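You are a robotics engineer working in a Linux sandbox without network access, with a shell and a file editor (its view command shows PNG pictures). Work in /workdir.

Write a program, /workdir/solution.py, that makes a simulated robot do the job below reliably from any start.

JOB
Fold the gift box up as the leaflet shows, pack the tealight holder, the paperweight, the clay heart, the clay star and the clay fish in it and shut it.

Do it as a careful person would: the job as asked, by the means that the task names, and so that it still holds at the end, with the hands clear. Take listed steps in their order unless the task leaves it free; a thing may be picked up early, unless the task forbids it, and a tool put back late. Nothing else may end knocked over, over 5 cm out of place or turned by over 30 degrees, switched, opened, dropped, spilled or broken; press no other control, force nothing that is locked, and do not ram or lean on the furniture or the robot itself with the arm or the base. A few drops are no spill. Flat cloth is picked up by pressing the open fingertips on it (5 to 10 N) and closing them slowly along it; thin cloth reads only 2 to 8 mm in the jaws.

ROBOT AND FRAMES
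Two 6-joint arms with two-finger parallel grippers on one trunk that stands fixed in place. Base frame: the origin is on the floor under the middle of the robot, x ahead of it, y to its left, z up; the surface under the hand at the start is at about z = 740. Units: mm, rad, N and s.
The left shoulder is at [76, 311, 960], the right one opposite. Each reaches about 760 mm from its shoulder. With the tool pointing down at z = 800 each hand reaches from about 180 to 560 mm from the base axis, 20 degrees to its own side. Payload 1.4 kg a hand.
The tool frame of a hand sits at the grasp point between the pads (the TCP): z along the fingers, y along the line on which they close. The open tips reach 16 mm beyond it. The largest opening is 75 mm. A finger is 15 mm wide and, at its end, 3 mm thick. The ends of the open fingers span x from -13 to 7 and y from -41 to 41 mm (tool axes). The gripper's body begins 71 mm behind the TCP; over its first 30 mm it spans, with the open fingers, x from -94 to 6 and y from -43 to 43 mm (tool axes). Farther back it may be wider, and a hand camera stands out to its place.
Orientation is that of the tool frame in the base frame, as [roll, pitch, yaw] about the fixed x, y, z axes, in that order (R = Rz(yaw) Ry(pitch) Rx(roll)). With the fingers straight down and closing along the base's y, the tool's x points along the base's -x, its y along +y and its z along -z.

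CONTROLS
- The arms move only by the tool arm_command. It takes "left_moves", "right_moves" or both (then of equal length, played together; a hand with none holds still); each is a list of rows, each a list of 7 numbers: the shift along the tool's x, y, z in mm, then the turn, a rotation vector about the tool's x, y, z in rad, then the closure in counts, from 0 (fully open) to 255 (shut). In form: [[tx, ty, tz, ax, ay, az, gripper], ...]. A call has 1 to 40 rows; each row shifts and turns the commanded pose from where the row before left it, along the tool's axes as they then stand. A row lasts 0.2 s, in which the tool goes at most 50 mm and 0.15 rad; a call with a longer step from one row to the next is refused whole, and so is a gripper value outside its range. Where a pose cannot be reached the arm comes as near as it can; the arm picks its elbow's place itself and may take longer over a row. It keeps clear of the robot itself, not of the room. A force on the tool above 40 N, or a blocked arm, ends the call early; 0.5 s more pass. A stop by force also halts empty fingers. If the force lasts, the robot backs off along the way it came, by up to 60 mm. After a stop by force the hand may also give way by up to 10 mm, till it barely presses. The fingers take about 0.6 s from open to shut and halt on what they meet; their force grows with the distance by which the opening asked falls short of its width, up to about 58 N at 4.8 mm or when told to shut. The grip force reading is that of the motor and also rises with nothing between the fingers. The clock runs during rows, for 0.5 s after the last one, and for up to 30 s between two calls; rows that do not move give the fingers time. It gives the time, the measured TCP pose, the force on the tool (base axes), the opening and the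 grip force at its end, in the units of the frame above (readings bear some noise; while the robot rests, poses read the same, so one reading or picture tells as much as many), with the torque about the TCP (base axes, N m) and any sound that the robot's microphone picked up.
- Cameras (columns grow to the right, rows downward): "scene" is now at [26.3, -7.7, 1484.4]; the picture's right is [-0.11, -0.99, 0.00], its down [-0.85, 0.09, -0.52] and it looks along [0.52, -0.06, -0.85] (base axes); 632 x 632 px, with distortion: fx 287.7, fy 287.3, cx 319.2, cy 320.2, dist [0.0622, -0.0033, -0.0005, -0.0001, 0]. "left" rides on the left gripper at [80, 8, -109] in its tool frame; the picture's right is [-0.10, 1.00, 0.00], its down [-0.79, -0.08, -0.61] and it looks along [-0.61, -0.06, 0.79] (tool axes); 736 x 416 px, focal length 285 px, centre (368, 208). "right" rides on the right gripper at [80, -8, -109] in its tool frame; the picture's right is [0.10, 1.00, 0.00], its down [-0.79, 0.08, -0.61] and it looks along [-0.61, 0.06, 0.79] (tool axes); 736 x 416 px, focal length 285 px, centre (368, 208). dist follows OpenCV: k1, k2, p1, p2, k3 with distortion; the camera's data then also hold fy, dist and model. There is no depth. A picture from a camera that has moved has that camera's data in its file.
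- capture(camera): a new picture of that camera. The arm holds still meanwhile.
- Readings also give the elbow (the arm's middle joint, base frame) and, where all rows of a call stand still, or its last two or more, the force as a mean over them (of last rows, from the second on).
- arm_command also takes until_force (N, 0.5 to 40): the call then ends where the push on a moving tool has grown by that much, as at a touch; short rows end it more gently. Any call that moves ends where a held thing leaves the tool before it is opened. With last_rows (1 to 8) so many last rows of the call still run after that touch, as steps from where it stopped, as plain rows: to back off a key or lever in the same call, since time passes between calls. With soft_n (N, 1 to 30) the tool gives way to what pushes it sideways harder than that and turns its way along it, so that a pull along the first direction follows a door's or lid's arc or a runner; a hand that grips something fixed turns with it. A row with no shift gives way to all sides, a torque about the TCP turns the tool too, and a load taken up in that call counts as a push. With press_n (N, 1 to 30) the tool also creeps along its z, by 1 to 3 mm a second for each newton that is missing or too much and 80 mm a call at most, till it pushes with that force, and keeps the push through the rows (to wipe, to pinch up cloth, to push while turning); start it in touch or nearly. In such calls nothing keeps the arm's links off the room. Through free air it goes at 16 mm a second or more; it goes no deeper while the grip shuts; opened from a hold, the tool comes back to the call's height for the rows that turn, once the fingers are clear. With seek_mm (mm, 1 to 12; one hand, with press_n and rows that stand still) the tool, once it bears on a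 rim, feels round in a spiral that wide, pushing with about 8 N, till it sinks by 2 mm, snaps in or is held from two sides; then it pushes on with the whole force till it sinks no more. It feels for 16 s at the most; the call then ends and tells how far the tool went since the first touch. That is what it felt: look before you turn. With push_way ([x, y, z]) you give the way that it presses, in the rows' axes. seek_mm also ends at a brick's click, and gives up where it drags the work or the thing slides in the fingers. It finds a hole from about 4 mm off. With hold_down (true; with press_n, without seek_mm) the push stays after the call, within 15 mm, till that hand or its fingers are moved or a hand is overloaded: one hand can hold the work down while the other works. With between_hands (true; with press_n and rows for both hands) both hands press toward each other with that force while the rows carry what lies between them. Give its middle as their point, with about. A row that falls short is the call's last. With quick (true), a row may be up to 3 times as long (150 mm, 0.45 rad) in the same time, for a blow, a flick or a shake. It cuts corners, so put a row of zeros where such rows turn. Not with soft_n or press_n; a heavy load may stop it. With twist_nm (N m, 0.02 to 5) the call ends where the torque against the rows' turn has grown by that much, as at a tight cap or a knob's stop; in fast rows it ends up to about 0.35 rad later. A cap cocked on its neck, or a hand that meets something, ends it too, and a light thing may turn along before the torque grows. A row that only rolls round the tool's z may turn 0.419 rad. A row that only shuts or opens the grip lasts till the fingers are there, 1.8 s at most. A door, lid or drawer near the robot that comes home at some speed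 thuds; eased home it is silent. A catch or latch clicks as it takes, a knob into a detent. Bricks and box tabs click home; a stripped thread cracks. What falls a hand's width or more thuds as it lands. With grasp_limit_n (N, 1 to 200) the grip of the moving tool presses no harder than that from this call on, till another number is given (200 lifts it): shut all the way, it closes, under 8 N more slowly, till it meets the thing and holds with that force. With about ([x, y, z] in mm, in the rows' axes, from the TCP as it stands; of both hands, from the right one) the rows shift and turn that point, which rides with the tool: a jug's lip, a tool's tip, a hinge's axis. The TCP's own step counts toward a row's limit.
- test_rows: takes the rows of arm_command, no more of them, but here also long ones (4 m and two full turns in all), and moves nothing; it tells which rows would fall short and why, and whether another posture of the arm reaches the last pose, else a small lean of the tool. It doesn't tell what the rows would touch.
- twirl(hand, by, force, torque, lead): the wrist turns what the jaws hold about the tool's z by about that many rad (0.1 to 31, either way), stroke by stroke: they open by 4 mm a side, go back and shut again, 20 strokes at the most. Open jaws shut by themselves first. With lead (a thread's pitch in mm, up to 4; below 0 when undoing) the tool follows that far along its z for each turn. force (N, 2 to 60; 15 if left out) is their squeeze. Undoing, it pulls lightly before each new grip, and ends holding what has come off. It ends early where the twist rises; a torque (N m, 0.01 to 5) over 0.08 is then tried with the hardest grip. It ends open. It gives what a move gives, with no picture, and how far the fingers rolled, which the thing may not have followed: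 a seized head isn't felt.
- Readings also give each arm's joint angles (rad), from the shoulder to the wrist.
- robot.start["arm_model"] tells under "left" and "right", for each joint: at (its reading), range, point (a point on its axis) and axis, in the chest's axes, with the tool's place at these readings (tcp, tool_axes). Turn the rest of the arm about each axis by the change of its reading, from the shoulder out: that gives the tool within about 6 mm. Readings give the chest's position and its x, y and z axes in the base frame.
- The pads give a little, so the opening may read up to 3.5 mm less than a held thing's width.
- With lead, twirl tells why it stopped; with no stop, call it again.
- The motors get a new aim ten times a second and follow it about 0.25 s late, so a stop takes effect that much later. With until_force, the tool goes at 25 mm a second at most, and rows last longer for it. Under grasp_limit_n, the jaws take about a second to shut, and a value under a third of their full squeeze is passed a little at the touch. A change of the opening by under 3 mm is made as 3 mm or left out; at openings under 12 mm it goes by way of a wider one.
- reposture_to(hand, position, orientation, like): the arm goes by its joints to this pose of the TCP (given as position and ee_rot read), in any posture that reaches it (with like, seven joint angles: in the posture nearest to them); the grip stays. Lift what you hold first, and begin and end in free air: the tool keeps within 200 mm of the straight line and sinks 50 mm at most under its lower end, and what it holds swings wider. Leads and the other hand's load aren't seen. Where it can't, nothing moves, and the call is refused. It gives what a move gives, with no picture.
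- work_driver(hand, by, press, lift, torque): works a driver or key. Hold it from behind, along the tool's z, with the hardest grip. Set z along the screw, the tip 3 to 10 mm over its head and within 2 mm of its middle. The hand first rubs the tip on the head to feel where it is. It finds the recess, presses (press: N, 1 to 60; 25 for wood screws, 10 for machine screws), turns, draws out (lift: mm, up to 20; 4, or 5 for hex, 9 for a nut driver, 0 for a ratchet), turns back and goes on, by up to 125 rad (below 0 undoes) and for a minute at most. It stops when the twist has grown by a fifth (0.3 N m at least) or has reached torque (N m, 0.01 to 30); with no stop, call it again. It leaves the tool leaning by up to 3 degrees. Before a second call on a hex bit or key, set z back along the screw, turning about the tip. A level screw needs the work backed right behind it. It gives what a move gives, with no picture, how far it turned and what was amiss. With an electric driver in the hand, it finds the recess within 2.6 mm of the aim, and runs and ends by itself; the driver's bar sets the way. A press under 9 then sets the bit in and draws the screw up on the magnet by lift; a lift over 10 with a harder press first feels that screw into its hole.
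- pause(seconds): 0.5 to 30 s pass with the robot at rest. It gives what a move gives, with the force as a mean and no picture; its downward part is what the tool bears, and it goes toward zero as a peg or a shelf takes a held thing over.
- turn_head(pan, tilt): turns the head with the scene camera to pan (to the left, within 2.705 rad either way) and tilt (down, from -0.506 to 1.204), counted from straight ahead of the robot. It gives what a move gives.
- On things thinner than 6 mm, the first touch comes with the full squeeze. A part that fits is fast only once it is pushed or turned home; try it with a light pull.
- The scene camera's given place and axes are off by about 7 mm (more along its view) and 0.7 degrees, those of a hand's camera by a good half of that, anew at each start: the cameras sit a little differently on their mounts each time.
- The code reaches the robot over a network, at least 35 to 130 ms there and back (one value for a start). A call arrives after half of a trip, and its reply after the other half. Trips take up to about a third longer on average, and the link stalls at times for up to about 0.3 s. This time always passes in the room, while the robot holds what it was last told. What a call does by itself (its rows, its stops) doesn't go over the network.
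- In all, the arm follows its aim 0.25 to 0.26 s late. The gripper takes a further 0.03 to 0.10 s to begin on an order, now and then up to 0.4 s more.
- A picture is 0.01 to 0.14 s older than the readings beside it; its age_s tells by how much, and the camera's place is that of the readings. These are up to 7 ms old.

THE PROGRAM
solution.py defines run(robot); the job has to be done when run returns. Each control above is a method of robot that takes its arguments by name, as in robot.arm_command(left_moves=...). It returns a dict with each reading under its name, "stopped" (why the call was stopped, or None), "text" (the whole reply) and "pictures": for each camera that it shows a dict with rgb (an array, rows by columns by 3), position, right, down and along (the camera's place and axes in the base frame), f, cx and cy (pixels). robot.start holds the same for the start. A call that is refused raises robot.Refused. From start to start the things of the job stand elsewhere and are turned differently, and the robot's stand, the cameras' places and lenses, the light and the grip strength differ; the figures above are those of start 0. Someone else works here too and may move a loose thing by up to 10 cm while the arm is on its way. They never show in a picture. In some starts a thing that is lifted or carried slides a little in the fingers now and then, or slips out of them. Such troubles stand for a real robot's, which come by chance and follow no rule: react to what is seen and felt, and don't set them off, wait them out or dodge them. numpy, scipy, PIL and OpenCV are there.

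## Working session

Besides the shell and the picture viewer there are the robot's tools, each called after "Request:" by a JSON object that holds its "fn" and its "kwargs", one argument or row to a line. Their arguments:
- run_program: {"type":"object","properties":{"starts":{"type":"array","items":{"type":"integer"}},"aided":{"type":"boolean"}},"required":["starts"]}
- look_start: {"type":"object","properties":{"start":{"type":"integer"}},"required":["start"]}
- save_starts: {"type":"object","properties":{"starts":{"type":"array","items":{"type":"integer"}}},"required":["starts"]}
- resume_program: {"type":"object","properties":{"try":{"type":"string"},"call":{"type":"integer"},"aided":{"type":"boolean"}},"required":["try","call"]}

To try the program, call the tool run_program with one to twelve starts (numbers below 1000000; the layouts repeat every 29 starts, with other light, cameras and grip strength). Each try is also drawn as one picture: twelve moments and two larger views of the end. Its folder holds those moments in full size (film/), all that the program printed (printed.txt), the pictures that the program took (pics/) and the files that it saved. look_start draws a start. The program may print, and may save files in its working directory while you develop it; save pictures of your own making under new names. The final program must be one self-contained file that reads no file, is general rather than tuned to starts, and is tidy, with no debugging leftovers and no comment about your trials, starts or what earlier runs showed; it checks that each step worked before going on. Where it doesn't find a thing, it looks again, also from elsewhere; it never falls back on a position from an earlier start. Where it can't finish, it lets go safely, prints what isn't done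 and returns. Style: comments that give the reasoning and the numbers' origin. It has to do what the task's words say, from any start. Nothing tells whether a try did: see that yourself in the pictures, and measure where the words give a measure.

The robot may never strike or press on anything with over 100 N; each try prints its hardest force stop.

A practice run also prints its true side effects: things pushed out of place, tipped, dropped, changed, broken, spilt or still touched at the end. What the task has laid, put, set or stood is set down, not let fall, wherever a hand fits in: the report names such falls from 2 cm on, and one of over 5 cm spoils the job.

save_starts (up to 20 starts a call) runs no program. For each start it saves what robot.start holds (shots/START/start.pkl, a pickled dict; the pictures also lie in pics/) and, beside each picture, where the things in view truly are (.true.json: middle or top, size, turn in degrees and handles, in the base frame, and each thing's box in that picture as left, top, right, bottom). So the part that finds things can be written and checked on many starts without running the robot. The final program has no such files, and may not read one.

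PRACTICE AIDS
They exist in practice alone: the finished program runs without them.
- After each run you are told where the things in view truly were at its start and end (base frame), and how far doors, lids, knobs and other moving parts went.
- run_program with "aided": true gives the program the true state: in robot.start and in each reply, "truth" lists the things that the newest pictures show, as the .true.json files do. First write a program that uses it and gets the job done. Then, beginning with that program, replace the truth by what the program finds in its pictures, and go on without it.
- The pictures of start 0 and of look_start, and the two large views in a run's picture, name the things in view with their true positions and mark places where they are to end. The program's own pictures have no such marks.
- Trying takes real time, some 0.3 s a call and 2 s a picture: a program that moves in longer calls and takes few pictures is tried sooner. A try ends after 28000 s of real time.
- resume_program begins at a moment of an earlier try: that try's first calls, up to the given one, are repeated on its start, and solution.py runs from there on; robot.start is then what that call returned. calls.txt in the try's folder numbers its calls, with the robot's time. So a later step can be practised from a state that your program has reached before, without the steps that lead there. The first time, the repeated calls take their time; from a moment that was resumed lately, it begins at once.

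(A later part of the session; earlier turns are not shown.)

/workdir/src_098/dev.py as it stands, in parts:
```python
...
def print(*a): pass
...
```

Request:
{"fn": "run_program", "kwargs": {
  "starts": [714,724,725,726,727,728,729,730,731,732,733,734]
}}

```text
start 714: the program ran to its end; ended at 1573 s after 560 calls; force stops 0; side effects: none; picture: runs/100_start714/film.png
truly, at the start (base frame, mm): gift box middle [412.0, 98.0, 741.0], turned -178.0 degrees; tealight holder middle [312.0, -414.0, 749.0], turned 127.0 degrees; gift box inside top [412.0, 97.0, 743.0], turned -178.0 degrees; paperweight middle [535.0, -299.0, 749.0], turned -63.0 degrees; clay heart middle [389.0, 496.0, 748.0], turned 177.0 degrees; clay star middle [292.0, 346.0, 748.0], turned -171.0 degrees; clay fish middle [554.0, 331.0, 748.0], turned 111.0 degrees; gift box lid flap middle [422.0, -223.0, 741.0], turned to 0.0 degrees (shut 90.0, open 0.0); gift box inner wall middle [407.0, 268.0, 741.0], turned to -0.0 degrees (shut 90.0, open 0.0); gift box right lid wing middle [307.0, -127.0, 741.0], turned to 0.0 degrees (shut 90.0, open 0.0); gift box lid middle [419.0, -121.0, 741.0], turned to 0.0 degrees (shut 90.0, open 0.0); gift box wall top middle [408.0, 240.0, 741.0], turned to -0.0 degrees (shut 90.0, open 0.0); gift box right front ear middle [287.0, 207.0, 741.0], turned to -0.0 degrees (shut 90.0, open 0.0); gift box left lid wing middle [531.0, -121.0, 741.0], turned to 0.0 degrees (shut 90.0, open 0.0); gift box front wall middle [409.0, 211.0, 741.0], turned to -0.0 degrees (shut 90.0, open 0.0)
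truly, at the end (base frame, mm): gift box middle [392.0, 30.0, 741.0], turned -179.0 degrees; tealight holder middle [342.0, -12.0, 752.0], turned -170.0 degrees; paperweight middle [440.0, -13.0, 752.0], turned 88.0 degrees; clay star middle [437.0, 64.0, 751.0], turned 71.0 degrees; clay fish middle [391.0, 4.0, 751.0], turned 82.0 degrees; gift box wall top middle [391.0, 113.0, 793.0], turned to 90.1 degrees (shut 90.0, open 0.0); gift box front wall middle [391.0, 117.0, 767.0], turned to 89.4 degrees (shut 90.0, open 0.0); gift box inner wall middle [391.0, 110.0, 767.0], turned to 89.3 degrees (shut 90.0, open 0.0)
truly, parts that move: gift box lid flap turns from 90 (shut) to 0 (open) degrees: 0 at the start, -0.1 to 108.3 on the way, 86 at the end; gift box inner wall turns from 90 (shut) to 0 (open) degrees: -0 at the start, -0 to 108.8 on the way, 89.3 at the end; gift box right lid wing turns from 90 (shut) to 0 (open) degrees: 0 at the start, 0 to 159.8 on the way, 93.3 at the end; gift box lid turns from 90 (shut) to 0 (open) degrees: 0 at the start, -1.1 to 93.5 on the way, 93.5 at the end; gift box wall top turns from 90 (shut) to 0 (open) degrees: -0 at the start, -0.1 to 141.4 on the way, 90.1 at the end; gift box right front ear turns from 90 (shut) to 0 (open) degrees: -0 at the start, -23.8 to 147 on the way, 89.6 at the end; gift box left lid wing turns from 90 (shut) to 0 (open) degrees: 0 at the start, 0 to 161.1 on the way, 93.6 at the end; gift box front wall turns from 90 (shut) to 0 (open) degrees: -0 at the start, -0.1 to 90.7 on the way, 89.4 at the end
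The box is folded, packed and shut.

start 724: the program ran to its end; ended at 1547 s after 554 calls; force stops 0; side effects: none; picture: runs/100_start724/film.png
truly, at the start (base frame, mm): gift box middle [429.0, 85.0, 741.0], turned 177.0 degrees; tealight holder middle [461.0, -331.0, 749.0], turned 76.0 degrees; gift box inside top [429.0, 83.0, 743.0], turned 177.0 degrees; paperweight middle [574.0, -389.0, 749.0], turned 76.0 degrees; clay heart middle [447.0, 422.0, 748.0], turned -128.0 degrees; clay star middle [476.0, 515.0, 748.0], turned 178.0 degrees; clay fish middle [337.0, 341.0, 748.0], turned 55.0 degrees; gift box right back ear middle [301.0, -20.0, 741.0], turned to 0.0 degrees (shut 90.0, open 0.0); gift box right lid wing middle [306.0, -132.0, 741.0], turned to 0.0 degrees (shut 90.0, open 0.0); gift box right side middle [307.0, 91.0, 741.0], turned to 0.0 degrees (shut 90.0, open 0.0); gift box back wall middle [423.0, -27.0, 741.0], turned to -0.0 degrees (shut 90.0, open 0.0); gift box lid middle [418.0, -134.0, 741.0], turned to 0.0 degrees (shut 90.0, open 0.0); gift box right front ear middle [313.0, 204.0, 741.0], turned to -0.0 degrees (shut 90.0, open 0.0); gift box inner wall middle [437.0, 254.0, 741.0], turned to -0.0 degrees (shut 90.0, open 0.0); gift box wall top middle [436.0, 226.0, 741.0], turned to -0.0 degrees (shut 90.0, open 0.0); gift box front wall middle [434.0, 197.0, 741.0], turned to -0.0 degrees (shut 90.0, open 0.0)
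truly, at the end (base frame, mm): clay star middle [436.0, 60.0, 751.0], turned -1.0 degrees; gift box wall top middle [390.0, 112.0, 792.0], turned to 91.1 degrees (shut 90.0, open 0.0); gift box front wall middle [390.0, 115.0, 767.0], turned to 89.4 degrees (shut 90.0, open 0.0); gift box inner wall middle [390.0, 108.0, 767.0], turned to 88.3 degrees (shut 90.0, open 0.0)
truly, parts that move: gift box right back ear turns from 90 (shut) to 0 (open) degrees: 0 at the start, -21.8 to 162 on the way, 89.5 at the end; gift box right lid wing turns from 90 (shut) to 0 (open) degrees: 0 at the start, 0 to 154.3 on the way, 89.9 at the end; gift box right side turns from 90 (shut) to 0 (open) degrees: 0 at the start, 0 to 144 on the way, 89.3 at the end; gift box back wall turns from 90 (shut) to 0 (open) degrees: -0 at the start, -1.9 to 90.5 on the way, 87.6 at the end; gift box lid turns from 90 (shut) to 0 (open) degrees: 0 at the start, -1 to 93.4 on the way, 93.4 at the end; gift box right front ear turns from 90 (shut) to 0 (open) degrees: -0 at the start, -21.8 to 147.4 on the way, 89.6 at the end; gift box inner wall turns from 90 (shut) to 0 (open) degrees: -0 at the start, -0 to 109.4 on the way, 88.3 at the end; gift box wall top turns from 90 (shut) to 0 (open) degrees: -0 at the start, -0.2 to 140 on the way, 91.1 at the end
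Trouble: a pose was out of reach
While the hands backed out: a pose was out of reach
The box is folded, packed and shut.

start 725: the program ran to its end; ended at 1527 s after 555 calls; force stops 0; side effects: none; picture: runs/100_start725/film.png
truly, at the start (base frame, mm): gift box middle [453.0, 62.0, 741.0], turned 161.0 degrees; tealight holder middle [493.0, -417.0, 749.0], turned -13.0 degrees; gift box inside top [452.0, 61.0, 743.0], turned 161.0 degrees; paperweight middle [516.0, -304.0, 749.0], turned 109.0 degrees; clay heart middle [504.0, 336.0, 748.0], turned 65.0 degrees; clay star middle [642.0, 40.0, 748.0], turned 112.0 degrees; clay fish middle [680.0, 167.0, 748.0], turned -72.0 degrees; gift box right lid wing middle [275.0, -112.0, 741.0], turned to 0.0 degrees (shut 90.0, open 0.0); gift box lid middle [382.0, -145.0, 741.0], turned to 0.0 degrees (shut 90.0, open 0.0); gift box right back ear middle [301.0, -4.0, 741.0], turned to 0.0 degrees (shut 90.0, open 0.0); gift box back wall middle [416.0, -44.0, 741.0], turned to -0.0 degrees (shut 90.0, open 0.0); gift box lid flap middle [348.0, -242.0, 741.0], turned to 0.0 degrees (shut 90.0, open 0.0); gift box left lid wing middle [486.0, -185.0, 741.0], turned to 0.0 degrees (shut 90.0, open 0.0); gift box left back ear middle [532.0, -83.0, 741.0], turned to 0.0 degrees (shut 90.0, open 0.0); gift box right side middle [337.0, 102.0, 741.0], turned to 0.0 degrees (shut 90.0, open 0.0); gift box left side middle [568.0, 23.0, 741.0], turned to 0.0 degrees (shut 90.0, open 0.0)
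truly, at the end (base frame, mm): clay star middle [433.0, 49.0, 751.0], turned -30.0 degrees; gift box wall top middle [383.0, 97.0, 792.0], turned to 94.5 degrees (shut 90.0, open 0.0); gift box front wall middle [383.0, 101.0, 767.0], turned to 89.5 degrees (shut 90.0, open 0.0)
truly, parts that move: gift box right lid wing turns from 90 (shut) to 0 (open) degrees: 0 at the start, -1.8 to 144.5 on the way, 95.4 at the end; gift box lid turns from 90 (shut) to 0 (open) degrees: 0 at the start, -0.8 to 94.5 on the way, 94.5 at the end; gift box right back ear turns from 90 (shut) to 0 (open) degrees: 0 at the start, -27.9 to 161.6 on the way, 89.5 at the end; gift box back wall turns from 90 (shut) to 0 (open) degrees: -0 at the start, -1.7 to 90.5 on the way, 87.7 at the end; gift box lid flap turns from 90 (shut) to 0 (open) degrees: 0 at the start, -0.1 to 109.4 on the way, 85.2 at the end; gift box left lid wing turns from 90 (shut) to 0 (open) degrees: 0 at the start, 0 to 157.7 on the way, 91.9 at the end; gift box left back ear turns from 90 (shut) to 0 (open) degrees: 0 at the start, -11.1 to 152.1 on the way, 89.5 at the end; gift box right side turns from 90 (shut) to 0 (open) degrees: 0 at the start, -0.2 to 146.2 on the way, 89.8 at the end
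The box is folded, packed and shut.

start 726: the program ran to its end; ended at 1448 s after 540 calls; force stops 0; side effects: none; picture: runs/100_start726/film.png
truly, at the start (base frame, mm): gift box middle [479.0, 18.0, 741.0], turned 166.0 degrees; tealight holder middle [412.0, -445.0, 749.0], turned -25.0 degrees; gift box inside top [479.0, 16.0, 743.0], turned 166.0 degrees; paperweight middle [289.0, -390.0, 749.0], turned 145.0 degrees; clay heart middle [492.0, 366.0, 748.0], turned 96.0 degrees; clay star middle [560.0, 280.0, 748.0], turned 10.0 degrees; clay fish middle [588.0, 362.0, 748.0], turned -140.0 degrees; gift box lid flap middle [403.0, -295.0, 741.0], turned to 0.0 degrees (shut 90.0, open 0.0); gift box right lid wing middle [318.0, -172.0, 741.0], turned to 0.0 degrees (shut 90.0, open 0.0); gift box lid middle [428.0, -195.0, 741.0], turned to 0.0 degrees (shut 90.0, open 0.0); gift box left lid wing middle [536.0, -225.0, 741.0], turned to 0.0 degrees (shut 90.0, open 0.0)
truly, at the end (base frame, mm): clay star middle [421.0, 41.0, 751.0], turned 129.0 degrees; gift box wall top middle [375.0, 94.0, 792.0], turned to 90.6 degrees (shut 90.0, open 0.0); gift box inner wall middle [375.0, 90.0, 767.0], turned to 88.7 degrees (shut 90.0, open 0.0)
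truly, parts that move: gift box lid flap turns from 90 (shut) to 0 (open) degrees: 0 at the start, -0.1 to 111.1 on the way, 86.2 at the end; gift box right lid wing turns from 90 (shut) to 0 (open) degrees: 0 at the start, 0 to 161.1 on the way, 93.9 at the end; gift box lid turns from 90 (shut) to 0 (open) degrees: 0 at the start, -0.9 to 93.5 on the way, 93.5 at the end; gift box left lid wing turns from 90 (shut) to 0 (open) degrees: 0 at the start, 0 to 161.8 on the way, 93.9 at the end; gift box right front ear turns from 90 (shut) to 0 (open) degrees: -0 at the start, -12.6 to 147.3 on the way, 89.6 at the end; gift box inner wall turns from 90 (shut) to 0 (open) degrees: -0 at the start, -0 to 108.4 on the way, 88.7 at the end; gift box front wall turns from 90 (shut) to 0 (open) degrees: -0 at the start, -0.1 to 91.3 on the way, 89.5 at the end; gift box wall top turns from 90 (shut) to 0 (open) degrees: -0 at the start, -0.3 to 137.7 on the way, 90.6 at the end
The box is folded, packed and shut.

start 727: the program ran to its end; ended at 1457 s after 522 calls; force stops 0; side effects: none; picture: runs/100_start727/film.png
truly, at the start (base frame, mm): gift box middle [393.0, 69.0, 741.0], turned 169.0 degrees; tealight holder middle [578.0, -366.0, 749.0], turned -68.0 degrees; gift box inside top [393.0, 67.0, 743.0], turned 169.0 degrees; paperweight middle [332.0, -452.0, 749.0], turned 7.0 degrees; clay heart middle [377.0, 356.0, 748.0], turned 40.0 degrees; clay star middle [495.0, 521.0, 748.0], turned -1.0 degrees; clay fish middle [309.0, 461.0, 748.0], turned -122.0 degrees; gift box right front ear middle [295.0, 202.0, 741.0], turned to -0.0 degrees (shut 90.0, open 0.0); gift box inner wall middle [425.0, 235.0, 741.0], turned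 to -0.0 degrees (shut 90.0, open 0.0); gift box wall top middle [420.0, 207.0, 741.0], turned to -0.0 degrees (shut 90.0, open 0.0); gift box front wall middle [414.0, 179.0, 741.0], turned to -0.0 degrees (shut 90.0, open 0.0); gift box lid flap middle [332.0, -247.0, 741.0], turned to 0.0 degrees (shut 90.0, open 0.0); gift box right side middle [273.0, 92.0, 741.0], turned to 0.0 degrees (shut 90.0, open 0.0); gift box left front ear middle [534.0, 156.0, 741.0], turned to -0.0 degrees (shut 90.0, open 0.0); gift box left lid wing middle [461.0, -171.0, 741.0], turned to 0.0 degrees (shut 90.0, open 0.0); gift box right back ear middle [252.0, -18.0, 741.0], turned to 0.0 degrees (shut 90.0, open 0.0)
truly, at the end (base frame, mm): gift box middle [386.0, 24.0, 741.0], turned 179.0 degrees; clay star middle [436.0, 55.0, 751.0], turned -105.0 degrees; gift box wall top middle [387.0, 108.0, 792.0], turned to 92.8 degrees (shut 90.0, open 0.0); gift box front wall middle [387.0, 111.0, 767.0], turned to 89.5 degrees (shut 90.0, open 0.0); gift box inner wall middle [387.0, 104.0, 767.0], turned to 86.4 degrees (shut 90.0, open 0.0)
truly, parts that move: gift box right front ear turns from 90 (shut) to 0 (open) degrees: -0 at the start, -24.1 to 146.8 on the way, 89.6 at the end; gift box inner wall turns from 90 (shut) to 0 (open) degrees: -0 at the start, -0 to 108.2 on the way, 86.4 at the end; gift box wall top turns from 90 (shut) to 0 (open) degrees: -0 at the start, -0.2 to 142.3 on the way, 92.8 at the end; gift box front wall turns from 90 (shut) to 0 (open) degrees: -0 at the start, -0.1 to 90.7 on the way, 89.5 at the end; gift box lid flap turns from 90 (shut) to 0 (open) degrees: 0 at the start, -0.1 to 113.1 on the way, 85.5 at the end; gift box right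 side turns from 90 (shut) to 0 (open) degrees: 0 at the start, 0 to 144.8 on the way, 89.5 at the end; gift box left front ear turns from 90 (shut) to 0 (open) degrees: -0 at the start, -18.5 to 147.4 on the way, 89.6 at the end; gift box left lid wing turns from 90 (shut) to 0 (open) degrees: 0 at the start, 0 to 161.1 on the way, 93.4 at the end
The box is folded, packed and shut.

start 728: the program ran to its end; ended at 1639 s after 594 calls; force stops 0; side effects: none; picture: runs/100_start728/film.png
truly, at the start (base frame, mm): gift box middle [435.0, 96.0, 741.0], turned -157.0 degrees; tealight holder middle [533.0, -295.0, 749.0], turned 38.0 degrees; gift box inside top [436.0, 95.0, 743.0], turned -157.0 degrees; paperweight middle [293.0, -335.0, 749.0], turned -45.0 degrees; clay heart middle [433.0, 447.0, 748.0], turned -18.0 degrees; clay star middle [331.0, 348.0, 748.0], turned 175.0 degrees; clay fish middle [546.0, 384.0, 748.0], turned -92.0 degrees; gift box right back ear middle [367.0, -55.0, 741.0], turned to 0.0 degrees (shut 90.0, open 0.0); gift box right lid wing middle [420.0, -152.0, 741.0], turned to 0.0 degrees (shut 90.0, open 0.0); gift box right side middle [323.0, 48.0, 741.0], turned to 0.0 degrees (shut 90.0, open 0.0); gift box back wall middle [480.0, -7.0, 741.0], turned to -0.0 degrees (shut 90.0, open 0.0); gift box lid middle [522.0, -105.0, 741.0], turned to 0.0 degrees (shut 90.0, open 0.0); gift box right front ear middle [279.0, 152.0, 741.0], turned to -0.0 degrees (shut 90.0, open 0.0); gift box lid flap middle [562.0, -199.0, 741.0], turned to 0.0 degrees (shut 90.0, open 0.0); gift box front wall middle [391.0, 199.0, 741.0], turned to -0.0 degrees (shut 90.0, open 0.0); gift box left back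 ear middle [592.0, 42.0, 741.0], turned to 0.0 degrees (shut 90.0, open 0.0)
truly, at the end (base frame, mm): gift box middle [386.0, 15.0, 741.0], turned -180.0 degrees; clay star middle [433.0, 51.0, 751.0], turned 46.0 degrees; gift box wall top middle [386.0, 99.0, 793.0], turned to 84.3 degrees (shut 90.0, open 0.0); gift box front wall middle [386.0, 102.0, 767.0], turned to 89.5 degrees (shut 90.0, open 0.0); gift box inner wall middle [386.0, 95.0, 768.0], turned to 95.0 degrees (shut 90.0, open 0.0)
truly, parts that move: gift box right back ear turns from 90 (shut) to 0 (open) degrees: 0 at the start, -25.4 to 161.7 on the way, 89.7 at the end; gift box right lid wing turns from 90 (shut) to 0 (open) degrees: 0 at the start, 0 to 153.8 on the way, 89.9 at the end; gift box right side turns from 90 (shut) to 0 (open) degrees: 0 at the start, 0 to 145.3 on the way, 88.9 at the end; gift box back wall turns from 90 (shut) to 0 (open) degrees: -0 at the start, -0.8 to 90.5 on the way, 87.6 at the end; gift box lid turns from 90 (shut) to 0 (open) degrees: 0 at the start, -0.9 to 93.4 on the way, 93.4 at the end; gift box right front ear turns from 90 (shut) to 0 (open) degrees: -0 at the start, -25.5 to 147.2 on the way, 89.6 at the end; gift box lid flap turns from 90 (shut) to 0 (open) degrees: 0 at the start, 0 to 110.3 on the way, 86.2 at the end; gift box front wall turns from 90 (shut) to 0 (open) degrees: -0 at the start, -0.1 to 90.8 on the way, 89.5 at the end
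Trouble: stopped in row 6 (left hand): the held thing left the tool; the commanded pose is now the measured one
The box is folded, packed and shut.

start 729: the program ran to its end; ended at 1675 s after 617 calls; force stops 0; side effects: none; picture: runs/100_start729/film.png
truly, at the start (base frame, mm): gift box middle [480.0, 117.0, 741.0], turned -157.0 degrees; tealight holder middle [458.0, -325.0, 749.0], turned -98.0 degrees; gift box inside top [480.0, 116.0, 743.0], turned -157.0 degrees; clay heart middle [418.0, 468.0, 748.0], turned -175.0 degrees; clay star middle [625.0, 493.0, 748.0], turned -19.0 degrees; clay fish middle [490.0, 379.0, 748.0], turned -22.0 degrees; gift box right side middle [367.0, 69.0, 741.0], turned to 0.0 degrees (shut 90.0, open 0.0); gift box right back ear middle [412.0, -34.0, 741.0], turned to 0.0 degrees (shut 90.0, open 0.0); gift box right front ear middle [323.0, 172.0, 741.0], turned to -0.0 degrees (shut 90.0, open 0.0); gift box right lid wing middle [465.0, -131.0, 741.0], turned to 0.0 degrees (shut 90.0, open 0.0); gift box back wall middle [524.0, 14.0, 741.0], turned to -0.0 degrees (shut 90.0, open 0.0); gift box front wall middle [435.0, 220.0, 741.0], turned to -0.0 degrees (shut 90.0, open 0.0); gift box lid middle [566.0, -84.0, 741.0], turned to 0.0 degrees (shut 90.0, open 0.0); gift box wall top middle [424.0, 247.0, 741.0], turned to -0.0 degrees (shut 90.0, open 0.0); gift box inner wall middle [412.0, 273.0, 741.0], turned to -0.0 degrees (shut 90.0, open 0.0); gift box left side middle [592.0, 166.0, 741.0], turned to 0.0 degrees (shut 90.0, open 0.0)
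truly, at the end (base frame, mm): clay star middle [475.0, 67.0, 751.0], turned -2.0 degrees; gift box wall top middle [427.0, 116.0, 792.0], turned to 93.3 degrees (shut 90.0, open 0.0); gift box front wall middle [427.0, 119.0, 767.0], turned to 89.5 degrees (shut 90.0, open 0.0); gift box inner wall middle [427.0, 112.0, 767.0], turned to 86.2 degrees (shut 90.0, open 0.0)
truly, parts that move: gift box right side turns from 90 (shut) to 0 (open) degrees: 0 at the start, 0 to 143.7 on the way, 89.5 at the end; gift box right back ear turns from 90 (shut) to 0 (open) degrees: 0 at the start, -21 to 161.4 on the way, 89.5 at the end; gift box right front ear turns from 90 (shut) to 0 (open) degrees: -0 at the start, -21 to 146.8 on the way, 89.6 at the end; gift box right lid wing turns from 90 (shut) to 0 (open) degrees: 0 at the start, -0.9 to 152.9 on the way, 88.7 at the end; gift box back wall turns from 90 (shut) to 0 (open) degrees: -0 at the start, -3.3 to 90.5 on the way, 87.7 at the end; gift box front wall turns from 90 (shut) to 0 (open) degrees: -0 at the start, -0.1 to 91 on the way, 89.5 at the end; gift box lid turns from 90 (shut) to 0 (open) degrees: 0 at the start, -1 to 94.6 on the way, 94.6 at the end; gift box wall top turns from 90 (shut) to 0 (open) degrees: -0 at the start, -0.2 to 143.6 on the way, 93.3 at the end
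The box is folded, packed and shut.

start 730: the program ran to its end; ended at 1519 s after 552 calls; force stops 0; side effects: none; picture: runs/100_start730/film.png
truly, at the start (base frame, mm): gift box middle [403.0, 32.0, 741.0], turned 168.0 degrees; tealight holder middle [416.0, -411.0, 749.0], turned 24.0 degrees; gift box inside top [403.0, 30.0, 743.0], turned 168.0 degrees; paperweight middle [269.0, -363.0, 749.0], turned 143.0 degrees; clay heart middle [280.0, 313.0, 748.0], turned 90.0 degrees; clay star middle [439.0, 317.0, 748.0], turned 133.0 degrees; clay fish middle [221.0, 392.0, 748.0], turned -80.0 degrees; gift box right front ear middle [306.0, 167.0, 741.0], turned to -0.0 degrees (shut 90.0, open 0.0); gift box right back ear middle [261.0, -53.0, 741.0], turned to 0.0 degrees (shut 90.0, open 0.0); gift box right side middle [283.0, 57.0, 741.0], turned to 0.0 degrees (shut 90.0, open 0.0); gift box front wall middle [426.0, 142.0, 741.0], turned to -0.0 degrees (shut 90.0, open 0.0); gift box right lid wing middle [248.0, -163.0, 741.0], turned to 0.0 degrees (shut 90.0, open 0.0); gift box wall top middle [432.0, 170.0, 741.0], turned to -0.0 degrees (shut 90.0, open 0.0); gift box back wall middle [380.0, -78.0, 741.0], turned to -0.0 degrees (shut 90.0, open 0.0); gift box inner wall middle [437.0, 198.0, 741.0], turned to -0.0 degrees (shut 90.0, open 0.0); gift box lid middle [358.0, -183.0, 741.0], turned to 0.0 degrees (shut 90.0, open 0.0)
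truly, at the end (base frame, mm): gift box middle [388.0, 27.0, 741.0], turned 180.0 degrees; clay star middle [435.0, 65.0, 751.0], turned -4.0 degrees; gift box wall top middle [388.0, 111.0, 793.0], turned to 86.3 degrees (shut 90.0, open 0.0); gift box front wall middle [388.0, 114.0, 767.0], turned to 89.5 degrees (shut 90.0, open 0.0); gift box inner wall middle [388.0, 107.0, 768.0], turned to 93.3 degrees (shut 90.0, open 0.0)
truly, parts that move: gift box right front ear turns from 90 (shut) to 0 (open) degrees: -0 at the start, -23.7 to 147.3 on the way, 89.6 at the end; gift box right back ear turns from 90 (shut) to 0 (open) degrees: 0 at the start, -23.7 to 161.7 on the way, 89.6 at the end; gift box right side turns from 90 (shut) to 0 (open) degrees: 0 at the start, 0 to 144.7 on the way, 88.9 at the end; gift box front wall turns from 90 (shut) to 0 (open) degrees: -0 at the start, -0.1 to 90.6 on the way, 89.5 at the end; gift box right lid wing turns from 90 (shut) to 0 (open) degrees: 0 at the start, 0 to 157.6 on the way, 92.9 at the end; gift box wall top turns from 90 (shut) to 0 (open) degrees: -0 at the start, -0.2 to 143.4 on the way, 86.3 at the end; gift box back wall turns from 90 (shut) to 0 (open) degrees: -0 at the start, -1.9 to 90.5 on the way, 87.6 at the end; gift box inner wall turns from 90 (shut) to 0 (open) degrees: -0 at the start, -0 to 109.6 on the way, 93.3 at the end
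The box is folded, packed and shut.

start 731: the program ran to its end; ended at 1445 s after 519 calls; force stops 0; side effects: none; picture: runs/100_start731/film.png
truly, at the start (base frame, mm): gift box middle [403.0, 103.0, 741.0], turned 156.0 degrees; tealight holder middle [296.0, -430.0, 749.0], turned -109.0 degrees; gift box inside top [402.0, 101.0, 743.0], turned 156.0 degrees; paperweight middle [339.0, -321.0, 749.0], turned 29.0 degrees; clay heart middle [276.0, 315.0, 748.0], turned 77.0 degrees; clay star middle [339.0, 391.0, 748.0], turned 164.0 degrees; clay fish middle [496.0, 362.0, 748.0], turned -79.0 degrees; gift box lid middle [312.0, -97.0, 741.0], turned to 0.0 degrees (shut 90.0, open 0.0); gift box back wall middle [356.0, 1.0, 741.0], turned to -0.0 degrees (shut 90.0, open 0.0); gift box left lid wing middle [412.0, -146.0, 741.0], turned to 0.0 degrees (shut 90.0, open 0.0); gift box right lid wing middle [209.0, -54.0, 741.0], turned to 0.0 degrees (shut 90.0, open 0.0); gift box lid flap middle [270.0, -190.0, 741.0], turned to 0.0 degrees (shut 90.0, open 0.0); gift box left back ear middle [467.0, -49.0, 741.0], turned to 0.0 degrees (shut 90.0, open 0.0); gift box right back ear middle [245.0, 52.0, 741.0], turned to 0.0 degrees (shut 90.0, open 0.0); gift box left side middle [514.0, 52.0, 741.0], turned to 0.0 degrees (shut 90.0, open 0.0); gift box right side middle [291.0, 153.0, 741.0], turned to 0.0 degrees (shut 90.0, open 0.0)
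truly, at the end (base frame, mm): clay star middle [431.0, 51.0, 751.0], turned 14.0 degrees; gift box wall top middle [383.0, 97.0, 792.0], turned to 94.9 degrees (shut 90.0, open 0.0); gift box front wall middle [383.0, 101.0, 767.0], turned to 89.5 degrees (shut 90.0, open 0.0); gift box inner wall middle [383.0, 94.0, 767.0], turned to 84.2 degrees (shut 90.0, open 0.0)
truly, parts that move: gift box lid turns from 90 (shut) to 0 (open) degrees: 0 at the start, -0.9 to 94.6 on the way, 94.6 at the end; gift box back wall turns from 90 (shut) to 0 (open) degrees: -0 at the start, -1.6 to 90.5 on the way, 87.7 at the end; gift box left lid wing turns from 90 (shut) to 0 (open) degrees: 0 at the start, 0 to 155.2 on the way, 90.7 at the end; gift box right lid wing turns from 90 (shut) to 0 (open) degrees: 0 at the start, 0 to 160.3 on the way, 93.3 at the end; gift box lid flap turns from 90 (shut) to 0 (open) degrees: 0 at the start, -0.1 to 113.3 on the way, 85.2 at the end; gift box left back ear turns from 90 (shut) to 0 (open) degrees: 0 at the start, -12.8 to 155.7 on the way, 89.5 at the end; gift box right back ear turns from 90 (shut) to 0 (open) degrees: 0 at the start, -27.3 to 161.4 on the way, 89.5 at the end; gift box left side turns from 90 (shut) to 0 (open) degrees: 0 at the start, 0 to 140.8 on the way, 89.8 at the end
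The box is folded, packed and shut.

start 732: the program ran to its end; ended at 1446 s after 531 calls; force stops 0; side effects: none; picture: runs/100_start732/film.png
truly, at the start (base frame, mm): gift box middle [467.0, 103.0, 741.0], turned 171.0 degrees; tealight holder middle [445.0, -311.0, 749.0], turned -39.0 degrees; gift box inside top [467.0, 101.0, 743.0], turned 171.0 degrees; paperweight middle [332.0, -418.0, 749.0], turned -173.0 degrees; clay heart middle [383.0, 508.0, 748.0], turned 57.0 degrees; clay star middle [334.0, 372.0, 748.0], turned -63.0 degrees; clay fish middle [457.0, 442.0, 748.0], turned 103.0 degrees; gift box lid flap middle [417.0, -215.0, 741.0], turned to 0.0 degrees (shut 90.0, open 0.0); gift box lid middle [433.0, -114.0, 741.0], turned to 0.0 degrees (shut 90.0, open 0.0); gift box right lid wing middle [322.0, -99.0, 741.0], turned to 0.0 degrees (shut 90.0, open 0.0); gift box left lid wing middle [543.0, -134.0, 741.0], turned to 0.0 degrees (shut 90.0, open 0.0); gift box right front ear middle [364.0, 233.0, 741.0], turned to -0.0 degrees (shut 90.0, open 0.0)
truly, at the end (base frame, mm): gift box middle [385.0, 17.0, 741.0], turned -179.0 degrees; clay star middle [432.0, 49.0, 751.0], turned 148.0 degrees; gift box wall top middle [383.0, 100.0, 793.0], turned to 90.3 degrees (shut 90.0, open 0.0); gift box front wall middle [383.0, 104.0, 767.0], turned to 89.5 degrees (shut 90.0, open 0.0); gift box inner wall middle [383.0, 97.0, 767.0], turned to 89.2 degrees (shut 90.0, open 0.0)
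truly, parts that move: gift box lid flap turns from 90 (shut) to 0 (open) degrees: 0 at the start, -0.1 to 110.5 on the way, 84.9 at the end; gift box lid turns from 90 (shut) to 0 (open) degrees: 0 at the start, -1 to 94.4 on the way, 94.4 at the end; gift box right lid wing turns from 90 (shut) to 0 (open) degrees: 0 at the start, 0 to 159 on the way, 92.8 at the end; gift box left lid wing turns from 90 (shut) to 0 (open) degrees: 0 at the start, 0 to 163.2 on the way, 94.7 at the end; gift box right front ear turns from 90 (shut) to 0 (open) degrees: -0 at the start, -27.4 to 147.2 on the way, 89.6 at the end; gift box inner wall turns from 90 (shut) to 0 (open) degrees: -0 at the start, -0 to 109.8 on the way, 89.2 at the end; gift box wall top turns from 90 (shut) to 0 (open) degrees: -0 at the start, -0.3 to 143.7 on the way, 90.3 at the end; gift box front wall turns from 90 (shut) to 0 (open) degrees: -0 at the start, -0.1 to 91 on the way, 89.5 at the end
The box is folded, packed and shut.

start 733: the program ran to its end; ended at 1611 s after 570 calls; force stops 0; side effects: none; picture: runs/100_start733/film.png
truly, at the start (base frame, mm): gift box middle [372.0, 62.0, 741.0], turned 164.0 degrees; tealight holder middle [345.0, -362.0, 749.0], turned -25.0 degrees; gift box inside top [371.0, 60.0, 743.0], turned 164.0 degrees; paperweight middle [439.0, -410.0, 749.0], turned 135.0 degrees; clay heart middle [404.0, 465.0, 748.0], turned -114.0 degrees; clay star middle [370.0, 338.0, 748.0], turned -147.0 degrees; clay fish middle [610.0, 294.0, 748.0], turned -82.0 degrees; gift box right lid wing middle [203.0, -121.0, 741.0], turned to 0.0 degrees (shut 90.0, open 0.0); gift box right back ear middle [224.0, -12.0, 741.0], turned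 to 0.0 degrees (shut 90.0, open 0.0); gift box lid middle [311.0, -149.0, 741.0], turned to -0.0 degrees (shut 90.0, open 0.0); gift box back wall middle [341.0, -46.0, 741.0], turned to -0.0 degrees (shut 90.0, open 0.0); gift box lid flap middle [283.0, -247.0, 741.0], turned to 0.0 degrees (shut 90.0, open 0.0); gift box right side middle [254.0, 96.0, 741.0], turned to 0.0 degrees (shut 90.0, open 0.0); gift box left lid wing middle [418.0, -183.0, 741.0], turned to 0.0 degrees (shut 90.0, open 0.0); gift box left back ear middle [458.0, -79.0, 741.0], turned to 0.0 degrees (shut 90.0, open 0.0); gift box left side middle [489.0, 28.0, 741.0], turned to 0.0 degrees (shut 90.0, open 0.0)
truly, at the end (base frame, mm): gift box middle [390.0, 28.0, 741.0], turned -179.0 degrees; clay star middle [435.0, 62.0, 751.0], turned 73.0 degrees; gift box wall top middle [389.0, 112.0, 792.0], turned to 93.9 degrees (shut 90.0, open 0.0); gift box front wall middle [389.0, 115.0, 767.0], turned to 89.5 degrees (shut 90.0, open 0.0); gift box inner wall middle [389.0, 108.0, 767.0], turned to 85.3 degrees (shut 90.0, open 0.0)
truly, parts that move: gift box right lid wing turns from 90 (shut) to 0 (open) degrees: 0 at the start, 0 to 152.1 on the way, 90.9 at the end; gift box right back ear turns from 90 (shut) to 0 (open) degrees: 0 at the start, -12.3 to 161.2 on the way, 89.5 at the end; gift box lid turns from 90 (shut) to 0 (open) degrees: -0 at the start, -0.9 to 93.4 on the way, 93.4 at the end; gift box back wall turns from 90 (shut) to 0 (open) degrees: -0 at the start, -3 to 90.5 on the way, 87.6 at the end; gift box lid flap turns from 90 (shut) to 0 (open) degrees: 0 at the start, 0 to 109.5 on the way, 86.3 at the end; gift box right side turns from 90 (shut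) to 0 (open) degrees: 0 at the start, 0 to 140.5 on the way, 89.6 at the end; gift box left lid wing turns from 90 (shut) to 0 (open) degrees: 0 at the start, 0 to 167.6 on the way, 97.3 at the end; gift box left back ear turns from 90 (shut) to 0 (open) degrees: 0 at the start, -24.9 to 157.3 on the way, 89.4 at the end
The box is folded, packed and shut.

start 734: the program ran to its end; ended at 1356 s after 498 calls; force stops 0; side effects: none; picture: runs/100_start734/film.png
truly, at the start (base frame, mm): gift box middle [446.0, -4.0, 741.0], turned -179.0 degrees; tealight holder middle [419.0, -466.0, 749.0], turned 171.0 degrees; gift box inside top [446.0, -6.0, 743.0], turned -179.0 degrees; paperweight middle [542.0, -388.0, 749.0], turned -134.0 degrees; clay heart middle [526.0, 274.0, 748.0], turned -17.0 degrees; clay star middle [693.0, 218.0, 748.0], turned 179.0 degrees; clay fish middle [367.0, 352.0, 748.0], turned -76.0 degrees; gift box right front ear middle [321.0, 105.0, 741.0], turned to -0.0 degrees (shut 90.0, open 0.0); gift box inner wall middle [442.0, 165.0, 741.0], turned to -0.0 degrees (shut 90.0, open 0.0); gift box wall top middle [442.0, 137.0, 741.0], turned to -0.0 degrees (shut 90.0, open 0.0); gift box front wall middle [443.0, 108.0, 741.0], turned to -0.0 degrees (shut 90.0, open 0.0); gift box right back ear middle [327.0, -119.0, 741.0], turned to 0.0 degrees (shut 90.0, open 0.0); gift box right lid wing middle [340.0, -230.0, 741.0], turned to 0.0 degrees (shut 90.0, open 0.0); gift box right side middle [324.0, -8.0, 741.0], turned to 0.0 degrees (shut 90.0, open 0.0); gift box back wall middle [449.0, -117.0, 741.0], turned to -0.0 degrees (shut 90.0, open 0.0); gift box lid middle [452.0, -224.0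, 741.0], turned to 0.0 degrees (shut 90.0, open 0.0)
truly, at the end (base frame, mm): clay star middle [447.0, 58.0, 751.0], turned -100.0 degrees; gift box wall top middle [389.0, 103.0, 792.0], turned to 90.7 degrees (shut 90.0, open 0.0); gift box front wall middle [389.0, 107.0, 767.0], turned to 89.4 degrees (shut 90.0, open 0.0)
truly, parts that move: gift box right front ear turns from 90 (shut) to 0 (open) degrees: -0 at the start, -25.8 to 146.9 on the way, 89.6 at the end; gift box inner wall turns from 90 (shut) to 0 (open) degrees: -0 at the start, -0 to 109 on the way, 88.5 at the end; gift box wall top turns from 90 (shut) to 0 (open) degrees: -0 at the start, -0.2 to 137.3 on the way, 90.7 at the end; gift box front wall turns from 90 (shut) to 0 (open) degrees: -0 at the start, -0.1 to 90.3 on the way, 89.4 at the end; gift box right back ear turns from 90 (shut) to 0 (open) degrees: 0 at the start, -25.8 to 161 on the way, 89.5 at the end; gift box right lid wing turns from 90 (shut) to 0 (open) degrees: 0 at the start, -0.4 to 153.8 on the way, 89.8 at the end; gift box right side turns from 90 (shut) to 0 (open) degrees: 0 at the start, -0.1 to 145.4 on the way, 89.3 at the end; gift box back wall turns from 90 (shut) to 0 (open) degrees: -0 at the start, -1.8 to 90.5 on the way, 87.6 at the end
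The box is folded, packed and shut.
```

```bash
cd /workdir && python3 - <<'EOF'
import glob,cv2,numpy as np
rows=[]
for d in sorted(glob.glob('runs/100_start*')):
    fs=sorted(glob.glob(d+'/pics/*_scene.png'))
    print(d,[f.split('/')[-1][:3] for f in fs[-12:]], sorted(f.split('/')[-1] for f in glob.glob(d+'/film/*'))[-3:])
    T=[]
    for f in fs[-9:]:
        im=cv2.imread(f)[300:400,255:395]; im=cv2.resize(im,None,fx=1.5,fy=1.5,interpolation=cv2.INTER_CUBIC); cv2.putText(im,d[-3:]+' '+f.split('/')[-1][:3],(2,12),0,.4,(0,255,255),1); T.append(im)
    rows.append(np.hstack(T))
cv2.imwrite('tmp/m.png',np.vstack(rows))
EOF
```

```text
runs/100_start714 ['506', '510', '519', '524', '536', '540', '552', '557', '559', '574', '576', '598'] ['09_1405s.png', '10_1512s.png', '11_1573s.png']
runs/100_start724 ['499', '503', '517', '522', '531', '535', '544', '549', '551', '566', '568', '590'] ['09_1413s.png', '10_1488s.png', '11_1547s.png']
runs/100_start725 ['501', '505', '515', '519', '531', '535', '547', '551', '553', '568', '570', '592'] ['09_1391s.png', '10_1466s.png', '11_1527s.png']
runs/100_start726 ['488', '492', '502', '506', '519', '523', '534', '538', '540', '555', '557', '579'] ['09_1317s.png', '10_1389s.png', '11_1448s.png']
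runs/100_start727 ['470', '474', '484', '488', '497', '501', '513', '517', '519', '534', '536', '558'] ['09_1286s.png', '10_1405s.png', '11_1457s.png']
runs/100_start728 ['546', '550', '559', '564', '573', '577', '586', '590', '592', '607', '609', '631'] ['09_1482s.png', '10_1579s.png', '11_1639s.png']
runs/100_start729 ['562', '568', '584', '588', '597', '601', '610', '614', '616', '631', '633', '655'] ['09_1507s.png', '10_1561s.png', '11_1675s.png']
runs/100_start730 ['499', '503', '515', '520', '529', '533', '542', '547', '549', '564', '566', '588'] ['09_1385s.png', '10_1460s.png', '11_1519s.png']
runs/100_start731 ['471', '475', '484', '489', '498', '502', '512', '517', '519', '534', '536', '559'] ['09_1308s.png', '10_1383s.png', '11_1445s.png']
runs/100_start732 ['482', '486', '496', '500', '509', '513', '522', '527', '529', '544', '546', '568'] ['09_1329s.png', '10_1388s.png', '11_1446s.png']
runs/100_start733 ['519', '523', '532', '536', '548', '552', '561', '566', '568', '583', '585', '607'] ['09_1476s.png', '10_1551s.png', '11_1611s.png']
runs/100_start734 ['450', '454', '464', '468', '477', '481', '490', '494', '496', '511', '513', '535'] ['09_1163s.png', '10_1296s.png', '11_1356s.png']
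```

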